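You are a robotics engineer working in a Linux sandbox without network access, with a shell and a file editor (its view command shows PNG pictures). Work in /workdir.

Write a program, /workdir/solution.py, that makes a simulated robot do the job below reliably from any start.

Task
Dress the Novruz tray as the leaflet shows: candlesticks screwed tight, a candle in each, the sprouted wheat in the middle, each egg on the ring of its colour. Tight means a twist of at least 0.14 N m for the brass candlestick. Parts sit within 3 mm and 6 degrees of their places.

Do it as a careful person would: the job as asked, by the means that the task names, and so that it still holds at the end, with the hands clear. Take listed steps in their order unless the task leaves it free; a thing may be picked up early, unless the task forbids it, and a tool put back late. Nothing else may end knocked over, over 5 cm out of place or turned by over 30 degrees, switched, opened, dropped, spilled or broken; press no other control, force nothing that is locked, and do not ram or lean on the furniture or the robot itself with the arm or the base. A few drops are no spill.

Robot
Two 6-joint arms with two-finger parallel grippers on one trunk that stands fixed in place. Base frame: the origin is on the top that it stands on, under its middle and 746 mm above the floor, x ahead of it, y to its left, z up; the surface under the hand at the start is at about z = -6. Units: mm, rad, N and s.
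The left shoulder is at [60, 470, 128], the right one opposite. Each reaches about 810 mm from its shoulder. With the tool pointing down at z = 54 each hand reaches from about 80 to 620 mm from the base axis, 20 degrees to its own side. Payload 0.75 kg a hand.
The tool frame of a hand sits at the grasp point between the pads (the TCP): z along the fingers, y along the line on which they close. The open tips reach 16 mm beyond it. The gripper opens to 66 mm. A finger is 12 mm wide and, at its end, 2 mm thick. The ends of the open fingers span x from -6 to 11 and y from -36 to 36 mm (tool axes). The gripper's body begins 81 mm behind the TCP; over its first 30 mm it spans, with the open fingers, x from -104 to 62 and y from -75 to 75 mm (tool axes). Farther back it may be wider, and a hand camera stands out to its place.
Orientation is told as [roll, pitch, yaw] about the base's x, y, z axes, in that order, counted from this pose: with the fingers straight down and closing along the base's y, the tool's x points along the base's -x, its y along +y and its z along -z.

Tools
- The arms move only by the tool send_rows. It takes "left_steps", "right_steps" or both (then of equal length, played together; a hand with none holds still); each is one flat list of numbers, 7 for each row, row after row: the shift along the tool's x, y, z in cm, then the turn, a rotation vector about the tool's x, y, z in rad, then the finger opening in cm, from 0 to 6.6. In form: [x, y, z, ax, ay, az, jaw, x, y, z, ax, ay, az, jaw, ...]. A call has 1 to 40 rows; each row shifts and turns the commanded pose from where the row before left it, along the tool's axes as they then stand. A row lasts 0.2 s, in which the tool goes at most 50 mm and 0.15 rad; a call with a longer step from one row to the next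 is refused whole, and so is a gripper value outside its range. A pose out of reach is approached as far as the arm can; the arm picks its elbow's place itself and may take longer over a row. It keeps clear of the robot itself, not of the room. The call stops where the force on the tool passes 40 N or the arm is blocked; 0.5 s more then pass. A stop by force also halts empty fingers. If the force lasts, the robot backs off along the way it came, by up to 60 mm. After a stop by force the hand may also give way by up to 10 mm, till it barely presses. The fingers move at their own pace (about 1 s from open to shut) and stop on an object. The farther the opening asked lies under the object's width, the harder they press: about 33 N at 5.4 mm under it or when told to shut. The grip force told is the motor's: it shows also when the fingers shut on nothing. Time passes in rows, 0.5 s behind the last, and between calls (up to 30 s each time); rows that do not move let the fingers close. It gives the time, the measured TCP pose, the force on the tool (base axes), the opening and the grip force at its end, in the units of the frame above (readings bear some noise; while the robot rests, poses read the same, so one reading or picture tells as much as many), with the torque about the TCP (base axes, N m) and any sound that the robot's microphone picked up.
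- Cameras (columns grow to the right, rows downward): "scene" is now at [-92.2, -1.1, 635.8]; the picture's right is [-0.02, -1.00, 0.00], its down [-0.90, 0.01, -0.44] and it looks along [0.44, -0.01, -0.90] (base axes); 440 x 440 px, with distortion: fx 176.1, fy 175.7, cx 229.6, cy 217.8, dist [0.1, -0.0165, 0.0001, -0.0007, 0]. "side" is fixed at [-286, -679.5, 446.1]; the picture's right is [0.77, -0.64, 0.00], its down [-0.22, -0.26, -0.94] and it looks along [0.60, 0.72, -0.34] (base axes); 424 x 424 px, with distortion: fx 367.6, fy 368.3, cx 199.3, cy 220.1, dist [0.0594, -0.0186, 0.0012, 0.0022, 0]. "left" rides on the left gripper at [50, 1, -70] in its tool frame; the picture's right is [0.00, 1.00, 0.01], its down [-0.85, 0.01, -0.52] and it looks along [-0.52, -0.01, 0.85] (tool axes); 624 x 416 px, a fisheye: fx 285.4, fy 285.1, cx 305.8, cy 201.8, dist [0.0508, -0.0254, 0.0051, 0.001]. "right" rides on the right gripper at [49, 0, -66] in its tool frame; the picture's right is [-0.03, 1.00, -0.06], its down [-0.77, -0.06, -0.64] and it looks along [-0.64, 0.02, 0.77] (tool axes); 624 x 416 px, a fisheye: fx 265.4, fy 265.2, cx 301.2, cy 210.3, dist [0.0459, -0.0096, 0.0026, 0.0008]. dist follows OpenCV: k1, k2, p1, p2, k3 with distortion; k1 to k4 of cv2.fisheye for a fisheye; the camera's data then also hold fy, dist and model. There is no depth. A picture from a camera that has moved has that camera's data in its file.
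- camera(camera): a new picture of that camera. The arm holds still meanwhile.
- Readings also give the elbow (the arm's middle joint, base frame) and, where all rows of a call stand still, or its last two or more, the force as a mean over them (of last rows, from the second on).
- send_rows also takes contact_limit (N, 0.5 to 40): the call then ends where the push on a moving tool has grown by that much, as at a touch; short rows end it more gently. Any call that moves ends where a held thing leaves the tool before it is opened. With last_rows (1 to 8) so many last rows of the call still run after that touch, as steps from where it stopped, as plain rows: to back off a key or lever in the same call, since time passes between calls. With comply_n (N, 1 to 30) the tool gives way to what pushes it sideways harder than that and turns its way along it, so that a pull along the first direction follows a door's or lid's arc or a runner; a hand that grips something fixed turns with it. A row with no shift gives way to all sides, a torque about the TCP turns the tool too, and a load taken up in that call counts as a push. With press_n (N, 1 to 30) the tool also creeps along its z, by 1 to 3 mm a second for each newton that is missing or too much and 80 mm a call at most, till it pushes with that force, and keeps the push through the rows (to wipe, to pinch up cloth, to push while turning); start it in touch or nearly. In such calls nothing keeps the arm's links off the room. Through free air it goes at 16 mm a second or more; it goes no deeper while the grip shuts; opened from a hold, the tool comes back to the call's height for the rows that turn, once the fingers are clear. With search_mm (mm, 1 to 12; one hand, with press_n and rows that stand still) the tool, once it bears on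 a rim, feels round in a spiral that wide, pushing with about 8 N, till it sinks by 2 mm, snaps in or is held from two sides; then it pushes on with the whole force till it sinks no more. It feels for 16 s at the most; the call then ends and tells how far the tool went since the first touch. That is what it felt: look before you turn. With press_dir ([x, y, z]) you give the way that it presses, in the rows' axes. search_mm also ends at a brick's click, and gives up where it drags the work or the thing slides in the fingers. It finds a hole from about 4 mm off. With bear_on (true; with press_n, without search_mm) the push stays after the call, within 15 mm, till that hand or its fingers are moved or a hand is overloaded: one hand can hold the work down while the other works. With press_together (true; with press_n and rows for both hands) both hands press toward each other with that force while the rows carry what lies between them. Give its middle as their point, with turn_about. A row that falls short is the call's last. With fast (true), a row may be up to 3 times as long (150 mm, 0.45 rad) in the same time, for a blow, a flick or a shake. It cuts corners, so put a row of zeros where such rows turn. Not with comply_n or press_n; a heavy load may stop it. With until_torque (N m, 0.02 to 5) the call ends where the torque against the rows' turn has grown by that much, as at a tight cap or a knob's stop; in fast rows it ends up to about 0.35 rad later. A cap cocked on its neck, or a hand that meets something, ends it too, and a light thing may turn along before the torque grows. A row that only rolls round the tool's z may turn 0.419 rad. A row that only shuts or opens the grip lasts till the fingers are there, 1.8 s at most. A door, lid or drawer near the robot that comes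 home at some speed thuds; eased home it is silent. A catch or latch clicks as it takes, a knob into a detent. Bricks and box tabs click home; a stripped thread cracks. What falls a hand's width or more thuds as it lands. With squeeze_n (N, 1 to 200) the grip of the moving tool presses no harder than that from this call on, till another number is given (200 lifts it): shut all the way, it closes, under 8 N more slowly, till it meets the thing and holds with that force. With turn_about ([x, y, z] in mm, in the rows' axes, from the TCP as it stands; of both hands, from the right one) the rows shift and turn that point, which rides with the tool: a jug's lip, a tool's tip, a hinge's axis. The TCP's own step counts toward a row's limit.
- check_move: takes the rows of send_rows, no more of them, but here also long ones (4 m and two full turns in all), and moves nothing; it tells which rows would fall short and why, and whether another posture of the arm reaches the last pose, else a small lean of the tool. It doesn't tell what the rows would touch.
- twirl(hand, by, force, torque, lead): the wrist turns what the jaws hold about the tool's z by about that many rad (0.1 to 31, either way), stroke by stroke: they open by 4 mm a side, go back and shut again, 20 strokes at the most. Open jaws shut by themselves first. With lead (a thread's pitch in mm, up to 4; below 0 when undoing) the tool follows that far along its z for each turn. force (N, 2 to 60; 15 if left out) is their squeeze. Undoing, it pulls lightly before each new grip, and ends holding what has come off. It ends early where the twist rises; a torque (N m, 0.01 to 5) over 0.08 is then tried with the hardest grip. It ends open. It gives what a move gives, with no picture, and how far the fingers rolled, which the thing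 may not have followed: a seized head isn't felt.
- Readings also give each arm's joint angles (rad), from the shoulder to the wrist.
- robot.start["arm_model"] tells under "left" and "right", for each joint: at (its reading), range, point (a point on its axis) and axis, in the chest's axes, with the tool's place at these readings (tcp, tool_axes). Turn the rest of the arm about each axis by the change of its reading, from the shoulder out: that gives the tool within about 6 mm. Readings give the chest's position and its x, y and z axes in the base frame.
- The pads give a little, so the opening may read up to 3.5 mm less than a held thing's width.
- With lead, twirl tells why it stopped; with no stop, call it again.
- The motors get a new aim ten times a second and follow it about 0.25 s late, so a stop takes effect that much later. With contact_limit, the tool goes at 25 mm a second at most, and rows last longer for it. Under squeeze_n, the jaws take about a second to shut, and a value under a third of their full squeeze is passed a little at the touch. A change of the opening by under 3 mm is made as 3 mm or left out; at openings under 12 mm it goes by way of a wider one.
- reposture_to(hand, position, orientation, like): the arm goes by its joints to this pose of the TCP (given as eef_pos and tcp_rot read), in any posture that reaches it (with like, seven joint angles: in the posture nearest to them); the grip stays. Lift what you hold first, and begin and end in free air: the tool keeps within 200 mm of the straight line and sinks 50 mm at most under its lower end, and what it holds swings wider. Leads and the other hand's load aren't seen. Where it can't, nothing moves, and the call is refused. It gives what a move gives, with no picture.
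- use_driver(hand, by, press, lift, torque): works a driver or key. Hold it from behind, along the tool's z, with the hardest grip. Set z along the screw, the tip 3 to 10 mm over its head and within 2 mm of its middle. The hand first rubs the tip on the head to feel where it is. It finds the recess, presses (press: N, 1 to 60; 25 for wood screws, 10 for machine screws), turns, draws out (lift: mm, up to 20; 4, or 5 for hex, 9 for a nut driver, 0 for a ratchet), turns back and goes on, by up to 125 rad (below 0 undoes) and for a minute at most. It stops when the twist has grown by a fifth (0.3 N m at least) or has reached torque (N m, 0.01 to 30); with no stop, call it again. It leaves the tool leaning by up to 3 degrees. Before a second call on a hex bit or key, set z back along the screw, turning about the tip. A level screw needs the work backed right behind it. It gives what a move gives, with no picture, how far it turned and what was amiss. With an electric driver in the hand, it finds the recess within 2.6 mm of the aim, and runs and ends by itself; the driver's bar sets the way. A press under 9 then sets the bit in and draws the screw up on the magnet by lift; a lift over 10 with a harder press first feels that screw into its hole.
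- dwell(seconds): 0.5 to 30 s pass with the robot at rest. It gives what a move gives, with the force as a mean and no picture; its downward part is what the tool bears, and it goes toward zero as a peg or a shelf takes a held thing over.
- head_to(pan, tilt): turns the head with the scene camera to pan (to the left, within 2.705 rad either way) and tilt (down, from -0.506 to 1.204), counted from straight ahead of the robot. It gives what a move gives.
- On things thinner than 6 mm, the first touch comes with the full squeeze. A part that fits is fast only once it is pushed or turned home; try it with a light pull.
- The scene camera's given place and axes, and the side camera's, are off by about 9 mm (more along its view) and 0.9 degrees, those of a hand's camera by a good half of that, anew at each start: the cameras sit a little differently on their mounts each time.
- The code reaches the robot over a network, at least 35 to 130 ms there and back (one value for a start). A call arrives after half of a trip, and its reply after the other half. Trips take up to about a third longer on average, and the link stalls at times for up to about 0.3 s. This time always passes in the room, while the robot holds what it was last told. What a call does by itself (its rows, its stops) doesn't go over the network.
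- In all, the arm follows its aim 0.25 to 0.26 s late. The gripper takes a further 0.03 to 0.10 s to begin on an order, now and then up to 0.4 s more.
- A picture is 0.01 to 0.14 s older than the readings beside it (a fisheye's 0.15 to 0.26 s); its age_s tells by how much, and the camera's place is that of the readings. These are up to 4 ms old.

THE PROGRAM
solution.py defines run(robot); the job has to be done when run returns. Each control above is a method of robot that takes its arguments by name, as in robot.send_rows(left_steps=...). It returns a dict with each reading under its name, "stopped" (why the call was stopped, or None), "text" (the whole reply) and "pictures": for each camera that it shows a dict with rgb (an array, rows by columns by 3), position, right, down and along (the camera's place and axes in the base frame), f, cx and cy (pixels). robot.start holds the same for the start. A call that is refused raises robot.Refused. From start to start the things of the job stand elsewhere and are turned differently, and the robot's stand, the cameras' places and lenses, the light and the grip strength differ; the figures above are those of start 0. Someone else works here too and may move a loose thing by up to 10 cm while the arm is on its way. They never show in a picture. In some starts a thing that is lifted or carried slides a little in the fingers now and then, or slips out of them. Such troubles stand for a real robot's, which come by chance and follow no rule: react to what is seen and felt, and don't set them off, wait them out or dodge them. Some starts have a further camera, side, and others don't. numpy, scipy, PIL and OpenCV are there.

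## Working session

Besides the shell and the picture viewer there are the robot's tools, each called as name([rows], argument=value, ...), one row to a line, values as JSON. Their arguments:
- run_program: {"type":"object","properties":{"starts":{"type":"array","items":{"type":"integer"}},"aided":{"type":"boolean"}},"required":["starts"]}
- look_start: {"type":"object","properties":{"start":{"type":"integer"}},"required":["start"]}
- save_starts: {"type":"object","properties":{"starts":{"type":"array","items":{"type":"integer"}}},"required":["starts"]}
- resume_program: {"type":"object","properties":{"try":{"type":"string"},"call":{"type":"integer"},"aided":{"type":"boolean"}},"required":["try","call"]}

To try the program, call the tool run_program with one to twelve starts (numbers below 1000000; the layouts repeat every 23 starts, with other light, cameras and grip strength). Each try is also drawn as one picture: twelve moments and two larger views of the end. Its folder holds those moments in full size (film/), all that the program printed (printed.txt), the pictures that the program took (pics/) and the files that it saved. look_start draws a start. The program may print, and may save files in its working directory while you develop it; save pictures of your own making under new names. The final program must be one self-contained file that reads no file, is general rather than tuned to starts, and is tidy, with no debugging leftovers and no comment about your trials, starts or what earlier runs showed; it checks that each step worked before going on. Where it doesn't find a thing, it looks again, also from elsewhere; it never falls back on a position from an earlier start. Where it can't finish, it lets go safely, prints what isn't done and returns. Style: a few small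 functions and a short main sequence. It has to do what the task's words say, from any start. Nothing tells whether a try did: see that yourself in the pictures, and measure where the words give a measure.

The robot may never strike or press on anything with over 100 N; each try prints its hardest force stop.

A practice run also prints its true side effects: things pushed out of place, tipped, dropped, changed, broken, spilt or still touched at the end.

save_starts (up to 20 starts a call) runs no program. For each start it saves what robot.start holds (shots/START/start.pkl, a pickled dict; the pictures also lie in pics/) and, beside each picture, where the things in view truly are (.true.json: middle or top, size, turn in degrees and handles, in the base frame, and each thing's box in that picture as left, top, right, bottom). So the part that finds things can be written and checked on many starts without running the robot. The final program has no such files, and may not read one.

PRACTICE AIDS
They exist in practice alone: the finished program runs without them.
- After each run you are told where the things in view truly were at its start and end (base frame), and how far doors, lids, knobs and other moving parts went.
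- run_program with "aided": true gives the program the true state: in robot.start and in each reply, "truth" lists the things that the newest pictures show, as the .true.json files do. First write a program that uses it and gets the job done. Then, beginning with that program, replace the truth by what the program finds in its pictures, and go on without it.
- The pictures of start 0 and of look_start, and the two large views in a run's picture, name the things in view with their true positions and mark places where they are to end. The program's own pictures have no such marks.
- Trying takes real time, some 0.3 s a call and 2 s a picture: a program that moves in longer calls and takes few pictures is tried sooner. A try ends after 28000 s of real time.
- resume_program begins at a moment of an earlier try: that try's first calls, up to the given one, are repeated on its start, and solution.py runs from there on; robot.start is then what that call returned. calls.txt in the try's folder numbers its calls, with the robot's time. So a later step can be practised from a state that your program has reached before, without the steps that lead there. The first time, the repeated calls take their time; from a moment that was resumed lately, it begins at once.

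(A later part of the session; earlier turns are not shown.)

View /workdir/runs/003_start0/film.png

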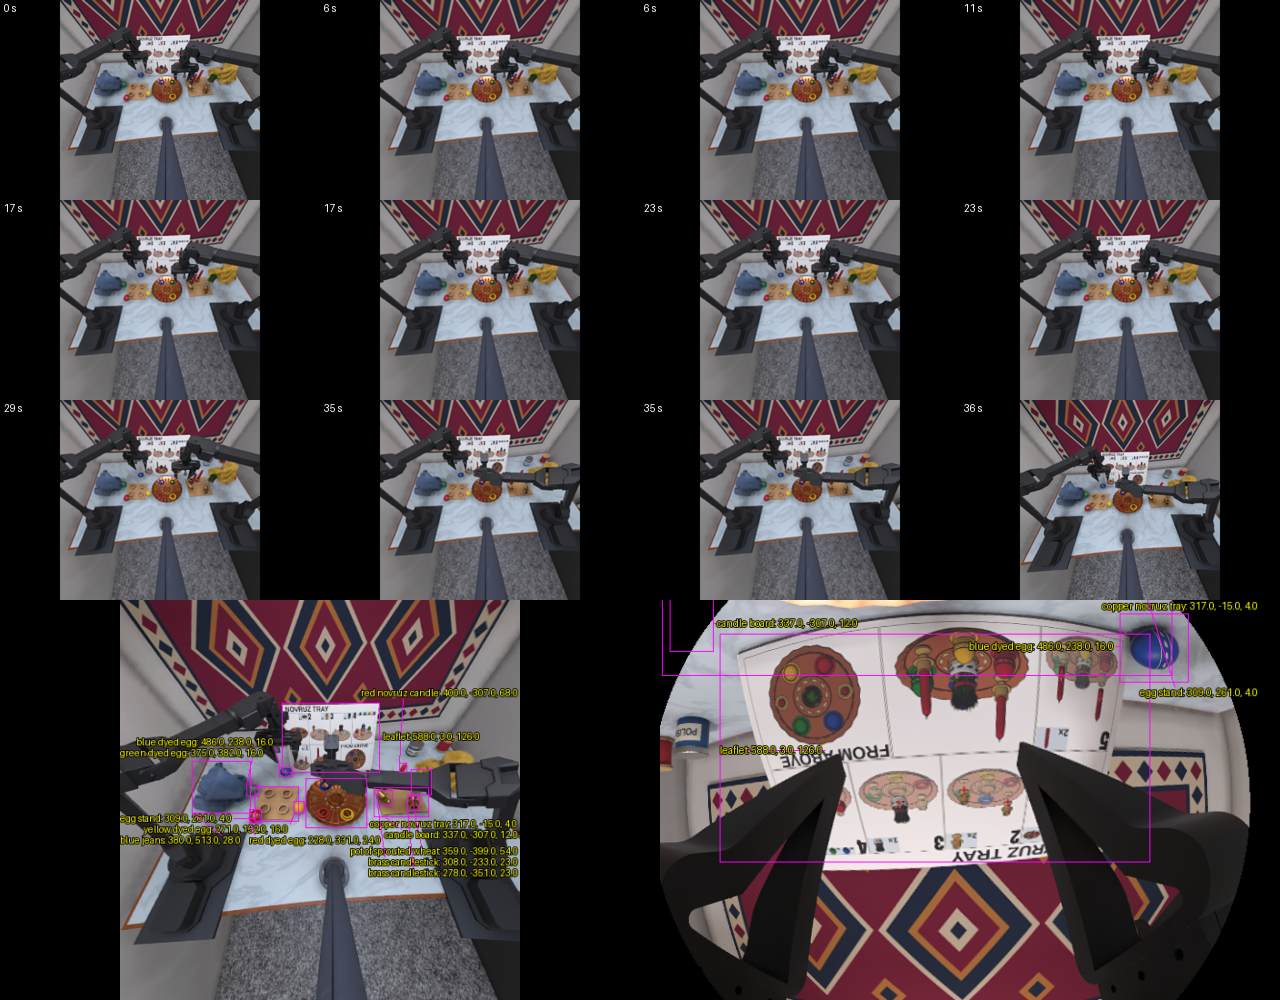

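```bash
cd /workdir; cat > dev/base.py <<'E'
import numpy as np, cv2, pickle, time
from scipy.spatial.transform import Rotation
from scipy.optimize import least_squares
X, Y, Z = np.eye(3)
DOWN = np.diag([-1.0, 1.0, -1.0])
def unit(v):
    v=np.asarray(v,float); return v/np.linalg.norm(v,axis=-1,keepdims=True)
def rot(v): return Rotation.from_rotvec(v).as_matrix()
def rotvec(R): return Rotation.from_matrix(R).as_rotvec()
def pose(R,p):
    T=np.eye(4); T[:3,:3]=R; T[:3,3]=p; return T
def inv(T): return pose(T[:3,:3].T,-T[:3,:3].T@T[:3,3])
def apply(T,P): return np.asarray(P)@T[:3,:3].T+T[:3,3]
def read_pose(r,side): return pose(Rotation.from_euler('xyz',r[side+'_tcp_rot']).as_matrix()@DOWN,r[side+'_eef_pos'])
def cam_pose(p): return pose(Rotation.from_matrix(np.array([p['right'],p['down'],p['along']]).T).as_matrix(),p['position'])
def hand_rot(yaw,tilt=0,roll=0):
    return rot(Z*yaw)@rot(Y*tilt)@rot(X*roll)@DOWN
UPPER,FORE,HAND,CRANK=305.94,300.0,199.7,0.196
def ik(side,T):
    s=1 if side=='right' else -1
    w=T[:3,3]-HAND*T[:3,2]-[60,-470*s,127.9]
    az=np.arctan2(w[1],w[0]); r=np.hypot(w[0],w[1]); d=np.hypot(r,w[2])
    if d>UPPER+FORE-5: return None
    up=np.arctan2(r,w[2])-np.arccos((UPPER**2+d*d-FORE**2)/(2*UPPER*d))
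    fp=np.arctan2(UPPER*np.cos(up)-w[2],r-UPPER*np.sin(up))
    M=(rot(Z*az)@rot(Y*(fp+np.pi/2))).T@T[:3,:3]
    a,b,c=Rotation.from_matrix(M).as_euler('ZYZ')
    return np.array([s*az,up-CRANK,0,fp+np.pi/2-up+CRANK,s*a,b,s*c])
def project(p,Pc):
    Pc=np.asarray(Pc,float); k=p['dist']
    if p['model']=='fisheye':
        r=np.hypot(Pc[...,0],Pc[...,1])+1e-9; t=np.arctan2(r,Pc[...,2]); t2=t*t
        g=t*(1+t2*(k[0]+t2*(k[1]+t2*(k[2]+t2*k[3]))))/r
        x,y=Pc[...,0]*g,Pc[...,1]*g
    else:
        a,b=Pc[...,0]/Pc[...,2],Pc[...,1]/Pc[...,2]; r2=a*a+b*b; g=1+r2*(k[0]+r2*(k[1]+r2*k[4]))
        x=a*g+2*k[2]*a*b+k[3]*(r2+2*a*a); y=b*g+k[2]*(r2+2*b*b)+2*k[3]*a*b
    return np.stack([p['f']*x+p['cx'],p['fy']*y+p['cy']],-1)
def rays(p,uv):
    uv=np.asarray(uv,float).reshape(-1,1,2); K=np.array([[p['f'],0,p['cx']],[0,p['fy'],p['cy']],[0,0,1]])
    n=(cv2.fisheye if p['model']=='fisheye' else cv2).undistortPoints(uv,K,np.array(p['dist'],float))[:,0]
    return unit(np.c_[n,np.ones(len(n))])
E
cat > dev/exp_cal.py <<'E'
def run(robot):
    rng=np.random.default_rng(1); log=[]
    st=robot.start
    tray=np.array([t for t in st['truth'] if 'tray' in t['name']][0]['centre'])
    def go(side,T):
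        q=ik(side,T)
        return robot.reposture_to(hand=side,position=T[:3,3].tolist(),orientation=Rotation.from_matrix(T[:3,:3]@DOWN).as_euler('xyz').tolist(),like=q.tolist())
    park={'left':pose(DOWN,[300,450,260]),'right':pose(DOWN,[300,-450,260])}
    for s in park: go(s,park[s])
    p=robot.camera(camera='scene'); log.append(('scene',None,p['pictures']['scene'],None))
    for side in ['right','left']:
        s=1 if side=='left' else -1
        mount=inv(read_pose(st,side))@cam_pose(st['pictures'][side])
        Ts=[]
        while len(Ts)<36:
            R=hand_rot(rng.uniform(-np.pi,np.pi),rng.uniform(-0.5,0.8),rng.uniform(-0.3,0.3))
            pos=tray+[rng.uniform(-200,100),s*rng.uniform(-100,380),rng.uniform(90,230)]
            if pos[2]<210 and abs(pos[1]-tray[1])>100: continue
            if pos[0]<140: continue
            T=pose(R,pos); C=T@mount; q=ik(side,T)
            if q is None or not(0.5<q[5]<2.1) or abs(q[6])>2.9 or abs(q[4])>1.5: continue
            if (pos-200*R[:,2])[0]<100 or (pos-200*R[:,2])[0]>420: continue
            uv=project(st['pictures'][side],apply(inv(C),tray))
            if abs(uv[0]-310)>90 or not 80<uv[1]<140: continue
            Ts.append((q[6],T))
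        Ts.sort(key=lambda a:(a[1][2,3]<210,a[0]))
        for i,(_,T) in enumerate(Ts):
            try:
                if T[2,3]<210 and Ts[i-1][1][2,3]>=210: go(side,pose(T[:3,:3],[T[0,3],T[1,3],220]))
                go(side,T)
            except robot.Refused as e: print('refused',e); continue
            r=robot.dwell(seconds=0.6); p=robot.camera(camera=side)['pictures'][side]
            log.append((side,r,p,T))
        go(side,pose(DOWN,[tray[0],tray[1],230]))
        go(side,park[side])
    pickle.dump((st,log),open('cal.pkl','wb'))
E
cat dev/base.py dev/exp_cal.py > solution.py
cd dev; python3 -c "
from base import *
s=pickle.load(open('../shots/0/start.pkl','rb'))
for side in ['left','right']:
    print(ik(side,read_pose(s,side)).round(3), s[side+'_joint angles'])
"
```

```text
[ 0.746  0.273  0.     1.29  -0.     1.602  0.744] [0.745, 0.274, 0.0, 1.288, 0.0, 1.604, 0.742]
[1.049 0.181 0.    1.419 0.002 1.565 1.04 ] [1.049, 0.182, 0.0, 1.419, 0.002, 1.566, 1.04]
```

run_program(starts=[0,1,2,3], aided=true)

```text
start 0: the program crashed; ended at 111 s after 112 calls; force stops 0; side effects: none; picture: runs/004_start0/film.png
truly, at the start (base frame, mm): copper novruz tray middle [317.0, -15.0, 4.0], turned -93.0 degrees; green dyed egg middle [375.0, 382.0, 16.0], turned 86.0 degrees; blue dyed egg middle [486.0, 238.0, 16.0], turned -142.0 degrees; yellow dyed egg middle [271.0, 152.0, 16.0], turned -87.0 degrees; red dyed egg middle [228.0, 331.0, 24.0], turned -118.0 degrees; red novruz candle middle [366.0, -251.0, 68.0], turned -176.0 degrees; red novruz candle middle [400.0, -307.0, 68.0], turned 104.0 degrees; pot of sprouted wheat middle [359.0, -399.0, 54.0], turned 2.0 degrees; brass candlestick middle [308.0, -233.0,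 23.0], turned -143.0 degrees; brass candlestick middle [278.0, -351.0, 23.0], turned -14.0 degrees; egg stand middle [309.0, 261.0, 4.0], turned -93.0 degrees; candle board middle [337.0, -307.0, 12.0], turned -85.0 degrees; leaflet middle [588.0, 3.0, 126.0], turned -91.0 degrees; blue jeans middle [380.0, 513.0, 28.0], its own corners (two of the hem, then the upper outer ends) [[546.0, 578.0, 17.0], [400.0, 615.0, 20.0], [293.0, 608.0, -4.0], [352.0, 514.0, 0.0]], the middle of its top edge [293.0, 524.0, -5.0], 24% lying open
truly, at the end (base frame, mm): copper novruz tray middle [317.0, -15.0, 4.0], turned -93.0 degrees; green dyed egg middle [375.0, 382.0, 16.0], turned 86.0 degrees; blue dyed egg middle [486.0, 238.0, 16.0], turned -142.0 degrees; yellow dyed egg middle [271.0, 152.0, 16.0], turned -87.0 degrees; red dyed egg middle [228.0, 331.0, 24.0], turned -118.0 degrees; red novruz candle middle [366.0, -251.0, 68.0], turned -176.0 degrees; red novruz candle middle [400.0, -307.0, 68.0], turned 104.0 degrees; pot of sprouted wheat middle [359.0, -399.0, 54.0], turned 2.0 degrees; brass candlestick middle [308.0, -233.0, 23.0], turned -143.0 degrees; brass candlestick middle [278.0, -351.0, 23.0], turned -14.0 degrees; blue jeans middle [380.0, 513.0, 28.0], its own corners (two of the hem, then the upper outer ends) [[546.0, 578.0, 17.0], [400.0, 615.0, 20.0], [293.0, 608.0, -4.0], [352.0, 514.0, 0.0]], the middle of its top edge [293.0, 524.0, -5.0], 24% lying open; leaflet middle [588.0, 3.0, 126.0], turned -91.0 degrees; egg stand middle [309.0, 261.0, 4.0], turned -93.0 degrees; candle board middle [337.0, -307.0, 12.0], turned -85.0 degrees
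Traceback (most recent call last):
  File "solution.py", line 76, in run
    go(side,pose(DOWN,[tray[0],tray[1],230]))
    ~~^^^^^^^^^^^^^^^^^^^^^^^^^^^^^^^^^^^^^^^
  File "solution.py", line 49, in go
    return robot.reposture_to(hand=side,position=T[:3,3].tolist(),orientation=Rotation.from_matrix(T[:3,:3]@DOWN).as_euler('xyz').tolist(),like=q.tolist())
                                                                                                                                                ^^^^^^^^
AttributeError: 'NoneType' object has no attribute 'tolist'

start 1: the program crashed; ended at 111 s after 112 calls; force stops 0; side effects: none; picture: runs/004_start1/film.png
truly, at the start (base frame, mm): copper novruz tray middle [274.0, 70.0, 8.0], turned -92.0 degrees; green dyed egg middle [295.0, 336.0, 27.0], turned 40.0 degrees; blue dyed egg middle [196.0, 287.0, 19.0], turned 90.0 degrees; yellow dyed egg middle [377.0, 413.0, 18.0], turned 50.0 degrees; red dyed egg middle [379.0, 187.0, 19.0], turned 137.0 degrees; red novruz candle middle [410.0, -169.0, 66.0], turned -66.0 degrees; red novruz candle middle [416.0, -226.0, 66.0], turned -6.0 degrees; pot of sprouted wheat middle [439.0, -271.0, 54.0], turned 107.0 degrees; brass candlestick middle [306.0, -120.0, 17.0], turned 123.0 degrees; brass candlestick middle [371.0, -223.0, 26.0], turned -6.0 degrees; egg stand middle [291.0, 321.0, 8.0], turned -80.0 degrees; candle board middle [358.0, -227.0, 15.0], turned -84.0 degrees; leaflet middle [589.0, 27.0, 131.0], turned -88.0 degrees; blue jeans middle [345.0, 580.0, 33.0], its own corners (two of the hem, then the upper outer ends) [[508.0, 651.0, 22.0], [361.0, 683.0, 24.0], [254.0, 672.0, 1.0], [317.0, 580.0, 5.0]], the middle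 of its top edge [258.0, 588.0, 0.0], 24% lying open
truly, at the end (base frame, mm): copper novruz tray middle [274.0, 70.0, 8.0], turned -92.0 degrees; green dyed egg middle [295.0, 336.0, 27.0], turned 40.0 degrees; blue dyed egg middle [196.0, 287.0, 19.0], turned 90.0 degrees; yellow dyed egg middle [377.0, 413.0, 18.0], turned 50.0 degrees; red dyed egg middle [379.0, 187.0, 19.0], turned 137.0 degrees; red novruz candle middle [410.0, -169.0, 66.0], turned -66.0 degrees; red novruz candle middle [416.0, -226.0, 66.0], turned -6.0 degrees; pot of sprouted wheat middle [439.0, -271.0, 54.0], turned 107.0 degrees; brass candlestick middle [306.0, -120.0, 17.0], turned 123.0 degrees; brass candlestick middle [371.0, -223.0, 26.0], turned -6.0 degrees; blue jeans middle [345.0, 580.0, 33.0], its own corners (two of the hem, then the upper outer ends) [[508.0, 651.0, 22.0], [361.0, 683.0, 24.0], [254.0, 672.0, 1.0], [317.0, 580.0, 5.0]], the middle of its top edge [258.0, 588.0, 0.0], 24% lying open; egg stand middle [291.0, 321.0, 8.0], turned -80.0 degrees; candle board middle [358.0, -227.0, 15.0], turned -84.0 degrees; leaflet middle [589.0, 27.0, 131.0], turned -88.0 degrees
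Traceback (most recent call last):
  File "solution.py", line 76, in run
    go(side,pose(DOWN,[tray[0],tray[1],230]))
    ~~^^^^^^^^^^^^^^^^^^^^^^^^^^^^^^^^^^^^^^^
  File "solution.py", line 49, in go
    return robot.reposture_to(hand=side,position=T[:3,3].tolist(),orientation=Rotation.from_matrix(T[:3,:3]@DOWN).as_euler('xyz').tolist(),like=q.tolist())
                                                                                                                                                ^^^^^^^^
AttributeError: 'NoneType' object has no attribute 'tolist'

start 2: the program crashed; ended at 208 s after 223 calls; force stops 0; side effects: none; picture: runs/004_start2/film.png
truly, at the start (base frame, mm): copper novruz tray middle [295.0, -30.0, 6.0], turned 109.0 degrees; green dyed egg middle [160.0, 297.0, 17.0], turned -135.0 degrees; blue dyed egg middle [389.0, 250.0, 17.0], turned -68.0 degrees; yellow dyed egg middle [316.0, 369.0, 17.0], turned 95.0 degrees; red dyed egg middle [352.0, 111.0, 17.0], turned -39.0 degrees; red novruz candle middle [385.0, -207.0, 65.0], turned -108.0 degrees; red novruz candle middle [390.0, -265.0, 65.0], turned 77.0 degrees; pot of sprouted wheat middle [308.0, -288.0, 53.0], turned -5.0 degrees; brass candlestick middle [320.0, -202.0, 24.0], turned 32.0 degrees; brass candlestick middle [286.0, -398.0, 16.0], turned -18.0 degrees; egg stand middle [286.0, 254.0, 6.0], turned -86.0 degrees; leaflet middle [554.0, 36.0, 129.0], turned -85.0 degrees; candle board middle [331.0, -265.0, 13.0], turned -85.0 degrees; blue jeans middle [358.0, 514.0, 31.0], its own corners (two of the hem, then the upper outer ends) [[523.0, 581.0, 20.0], [376.0, 616.0, 22.0], [270.0, 608.0, -1.0], [330.0, 515.0, 3.0]], the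 middle of its top edge [271.0, 524.0, -2.0], 24% lying open
truly, at the end (base frame, mm): copper novruz tray middle [295.0, -30.0, 6.0], turned 109.0 degrees; green dyed egg middle [160.0, 297.0, 17.0], turned -135.0 degrees; blue dyed egg middle [389.0, 250.0, 17.0], turned -68.0 degrees; yellow dyed egg middle [316.0, 369.0, 17.0], turned 95.0 degrees; red dyed egg middle [352.0, 111.0, 17.0], turned -39.0 degrees; red novruz candle middle [385.0, -207.0, 65.0], turned -108.0 degrees; red novruz candle middle [390.0, -265.0, 65.0], turned 77.0 degrees; pot of sprouted wheat middle [308.0, -288.0, 53.0], turned -5.0 degrees; brass candlestick middle [320.0, -202.0, 24.0], turned 32.0 degrees; brass candlestick middle [286.0, -398.0, 16.0], turned -18.0 degrees; yellow t-shirt middle [438.0, -541.0, 32.0], its own corners (two of the hem, then the upper outer ends) [[437.0, -460.0, -2.0], [461.0, -534.0, -2.0], [341.0, -564.0, -3.0], [507.0, -475.0, -1.0]], the middle of its top edge [392.0, -636.0, -2.0], 17% lying open; candle board middle [331.0, -265.0, 13.0], turned -85.0 degrees; egg stand middle [286.0, 254.0, 6.0], turned -86.0 degrees; leaflet middle [554.0, 36.0, 129.0], turned -85.0 degrees
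Traceback (most recent call last):
  File "solution.py", line 76, in run
    go(side,pose(DOWN,[tray[0],tray[1],230]))
    ~~^^^^^^^^^^^^^^^^^^^^^^^^^^^^^^^^^^^^^^^
  File "solution.py", line 49, in go
    return robot.reposture_to(hand=side,position=T[:3,3].tolist(),orientation=Rotation.from_matrix(T[:3,:3]@DOWN).as_euler('xyz').tolist(),like=q.tolist())
                                                                                                                                                ^^^^^^^^
AttributeError: 'NoneType' object has no attribute 'tolist'

start 3: the program crashed; ended at 106 s after 112 calls; force stops 0; side effects: none; picture: runs/004_start3/film.png
truly, at the start (base frame, mm): copper novruz tray middle [241.0, 30.0, 9.0], turned 179.0 degrees; green dyed egg middle [107.0, 291.0, 21.0], turned 30.0 degrees; blue dyed egg middle [321.0, 176.0, 21.0], turned -83.0 degrees; yellow dyed egg middle [386.0, 181.0, 21.0], turned -17.0 degrees; red dyed egg middle [372.0, 406.0, 21.0], turned 80.0 degrees; red novruz candle middle [338.0, -207.0, 74.0], turned 90.0 degrees; red novruz candle middle [334.0, -271.0, 74.0], turned -6.0 degrees; pot of sprouted wheat middle [252.0, -345.0, 60.0], turned -81.0 degrees; brass candlestick middle [236.0, -175.0, 28.0], turned -160.0 degrees; brass candlestick middle [282.0, -253.0, 28.0], turned -11.0 degrees; leaflet middle [544.0, -51.0, 131.0], turned -97.0 degrees; candle board middle [270.0, -261.0, 16.0], turned -94.0 degrees; egg stand middle [311.0, 294.0, 9.0], turned -87.0 degrees; blue jeans middle [421.0, 531.0, 32.0], its own corners (two of the hem, then the upper outer ends) [[594.0, 572.0, 22.0], [454.0, 629.0, 24.0], [347.0, 637.0, 1.0], [393.0, 536.0, 5.0]], the middle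 of its top edge [336.0, 554.0, 0.0], 24% lying open; tin of metal polish middle [557.0, -442.0, 30.0], turned -67.0 degrees
truly, at the end (base frame, mm): copper novruz tray middle [241.0, 30.0, 9.0], turned 179.0 degrees; green dyed egg middle [107.0, 291.0, 21.0], turned 30.0 degrees; blue dyed egg middle [321.0, 176.0, 21.0], turned -83.0 degrees; yellow dyed egg middle [386.0, 181.0, 21.0], turned -17.0 degrees; red dyed egg middle [372.0, 406.0, 21.0], turned 80.0 degrees; red novruz candle middle [338.0, -207.0, 74.0], turned 90.0 degrees; red novruz candle middle [334.0, -271.0, 74.0], turned -6.0 degrees; pot of sprouted wheat middle [252.0, -345.0, 60.0], turned -81.0 degrees; brass candlestick middle [236.0, -175.0, 28.0], turned -160.0 degrees; brass candlestick middle [282.0, -253.0, 28.0], turned -11.0 degrees; blue jeans middle [421.0, 531.0, 32.0], its own corners (two of the hem, then the upper outer ends) [[594.0, 572.0, 22.0], [454.0, 629.0, 24.0], [347.0, 637.0, 1.0], [393.0, 536.0, 5.0]], the middle of its top edge [336.0, 554.0, 0.0], 24% lying open; egg stand middle [311.0, 294.0, 9.0], turned -87.0 degrees; candle board middle [270.0, -261.0, 16.0], turned -94.0 degrees; leaflet middle [544.0, -51.0, 131.0], turned -97.0 degrees
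Traceback (most recent call last):
  File "solution.py", line 76, in run
    go(side,pose(DOWN,[tray[0],tray[1],230]))
    ~~^^^^^^^^^^^^^^^^^^^^^^^^^^^^^^^^^^^^^^^
  File "solution.py", line 49, in go
    return robot.reposture_to(hand=side,position=T[:3,3].tolist(),orientation=Rotation.from_matrix(T[:3,:3]@DOWN).as_euler('xyz').tolist(),like=q.tolist())
                                                                                                                                                ^^^^^^^^
AttributeError: 'NoneType' object has no attribute 'tolist'
```

```bash
cd /workdir; cat > dev/util.py <<'E'
import json,glob,os,pickle,cv2,numpy as np
def loadpic(path):
    p=json.load(open(path[:-4]+'.json')); p['rgb']=cv2.imread(path)[...,::-1].copy(); p['path']=path
    for k in ['position','right','down','along','dist']: p[k]=np.array(p[k],float)
    return p
def start(s): return pickle.load(open(f'/workdir/shots/{s}/start.pkl','rb'))
def truth(s): return json.load(open(f'/workdir/shots/{s}/pics/000_scene.true.json'))['things']
def sheet(ims,cols,path,scale=1):
    h=max(i.shape[0] for i in ims); w=max(i.shape[1] for i in ims)
    ims=[cv2.copyMakeBorder(np.ascontiguousarray(i),0,h-i.shape[0],0,w-i.shape[1],0) for i in ims]
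    ims+=[ims[0]*0]*(-len(ims)%cols)
    o=np.vstack([np.hstack(ims[i:i+cols]) for i in range(0,len(ims),cols)])
    if scale!=1: o=cv2.resize(o,None,fx=scale,fy=scale,interpolation=cv2.INTER_AREA if scale<1 else cv2.INTER_CUBIC)
    cv2.imwrite('/workdir/v/'+path,o[...,::-1] if o.ndim==3 else o)
E
cd dev; python3 -c "
from util import *
f=sorted(glob.glob('../runs/004_start2/pics/*_right.png'))[1::7]+sorted(glob.glob('../runs/004_start3/pics/*_right.png'))[1::7]
sheet([loadpic(x)['rgb'] for x in f[:12]],3,'a.png',1)
"
```

```text
(no output)
```

View /workdir/v/a.png

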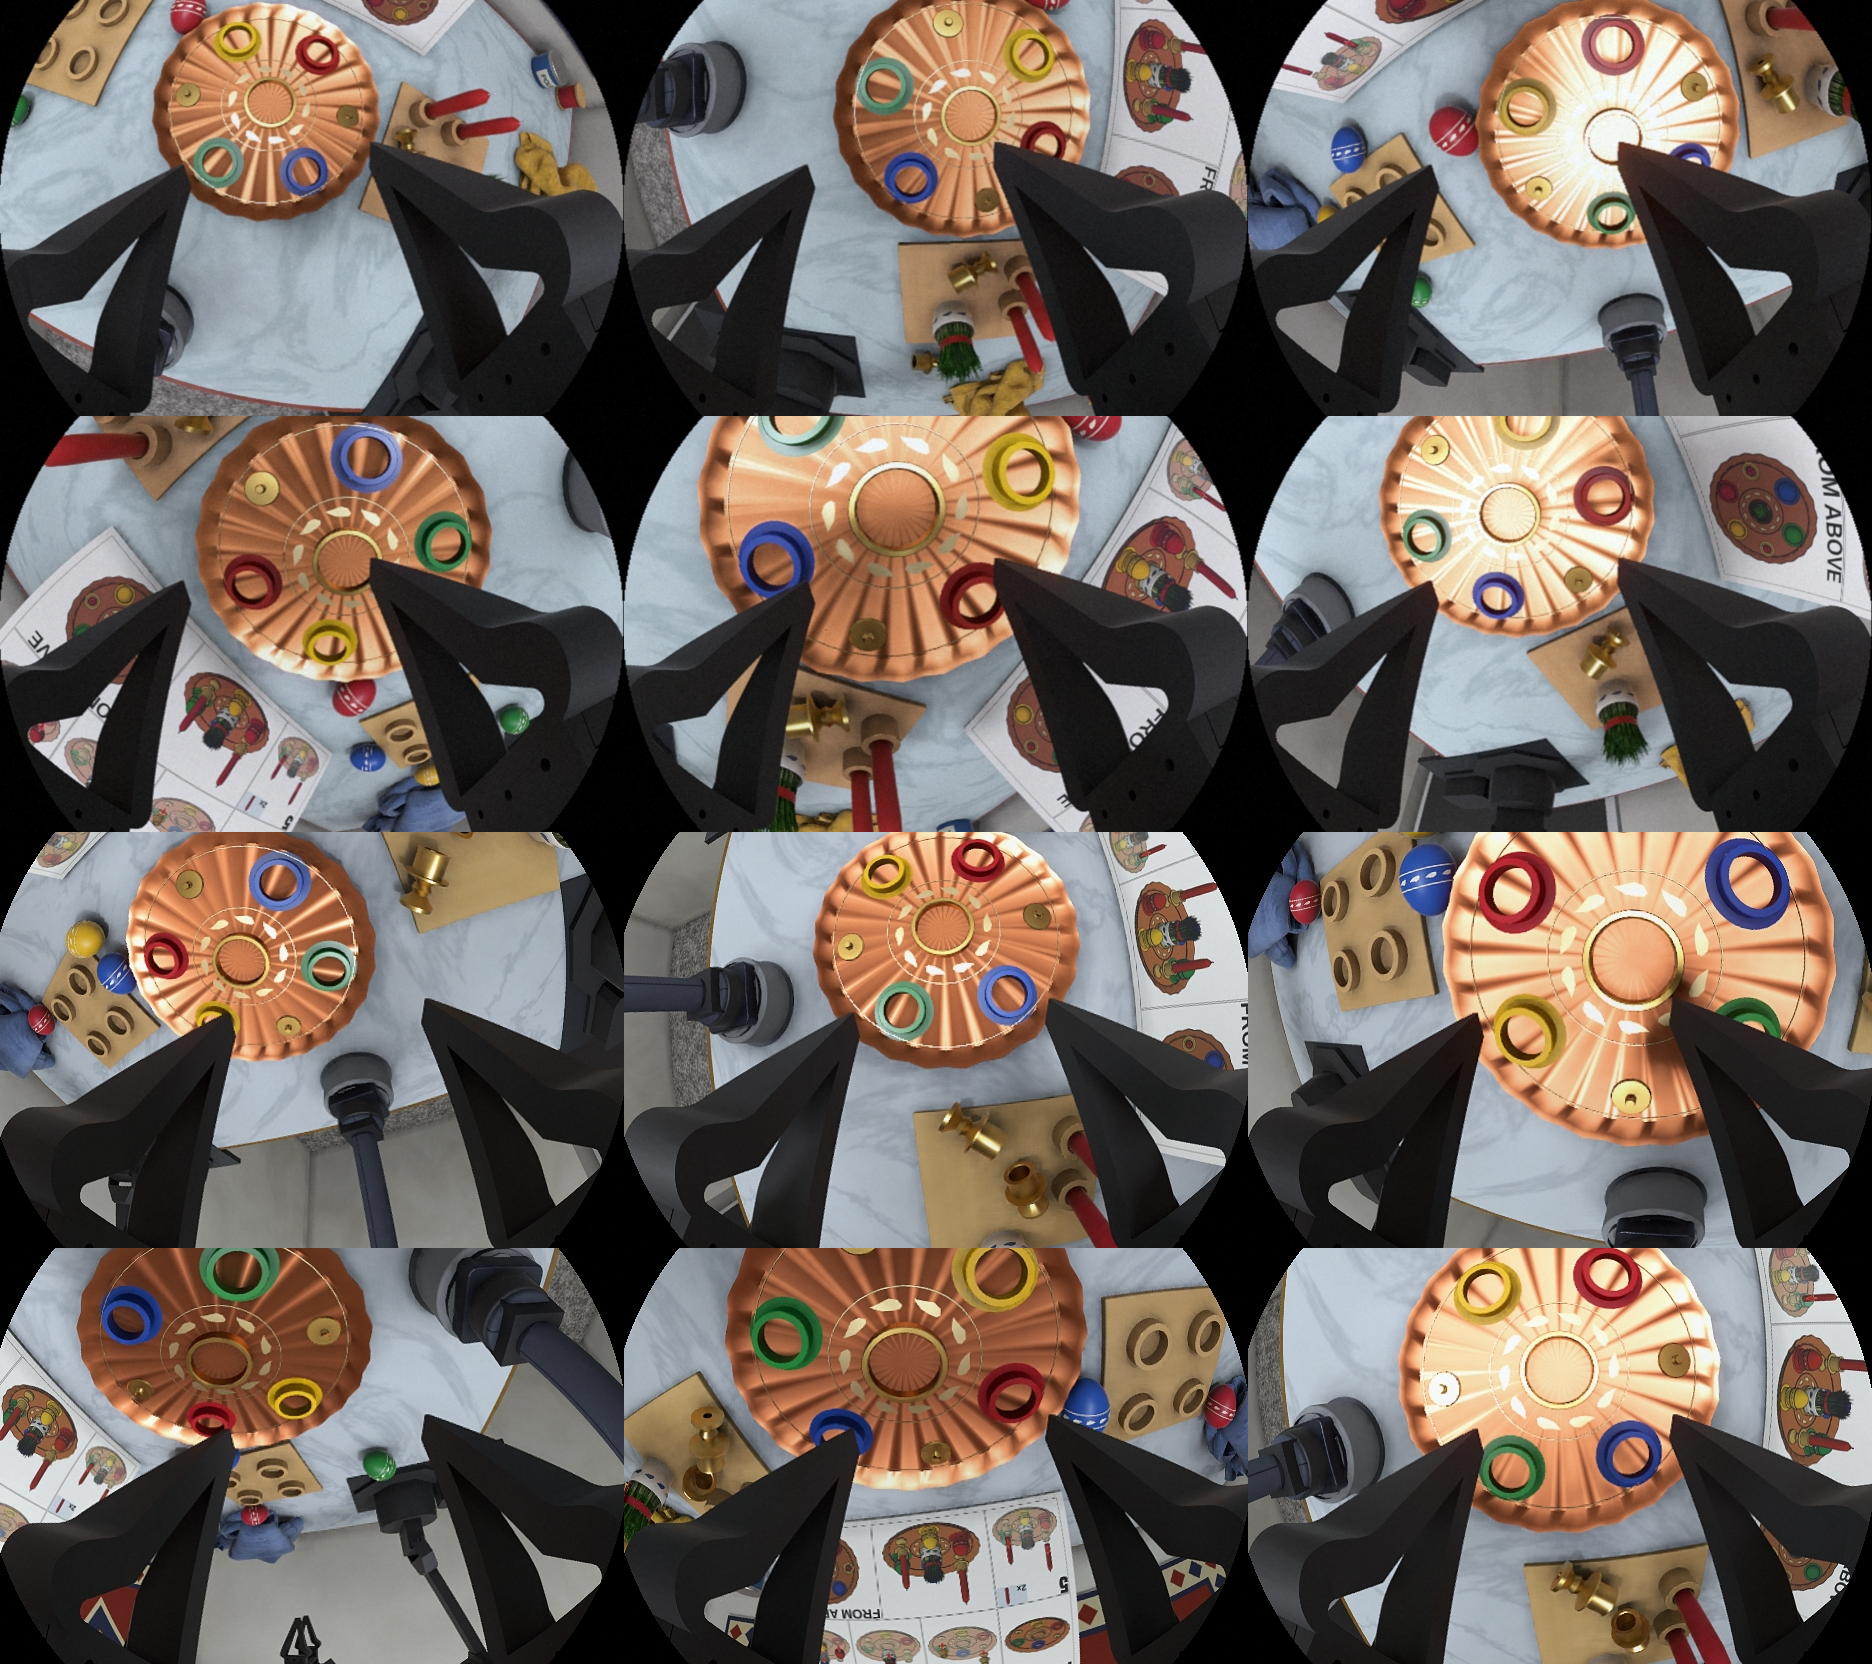

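```bash
cd /workdir/dev; cat > t1.py <<'E'
from util import *; from base import *
def top(p,C,c,half,z,res=1.0):
    g=np.arange(-half,half,res); gx,gy=np.meshgrid(g,g,indexing='ij')
    P=np.stack([c[0]+gx,c[1]+gy,gx*0+z],-1)
    uv=project(p,apply(inv(C),P)).astype(np.float32)
    return cv2.remap(p['rgb'],uv[...,0],uv[...,1],cv2.INTER_CUBIC)
if __name__=='__main__':
    f=sorted(glob.glob('../runs/004_start3/pics/*_right.png'))[1::7]
    p=loadpic(f[2]); print(f[2],p['position'])
    a=top(p,cam_pose(p),[241,30],170,2,0.4)
    b=cv2.resize(p['rgb'][0:330,190:600],None,fx=2.6,fy=2.6,interpolation=cv2.INTER_CUBIC)
    sheet([a,b],2,'a.png')
E
python3 t1.py
```

```text
../runs/004_start3/pics/057_right.png [250.9  23.5 200.1]
```

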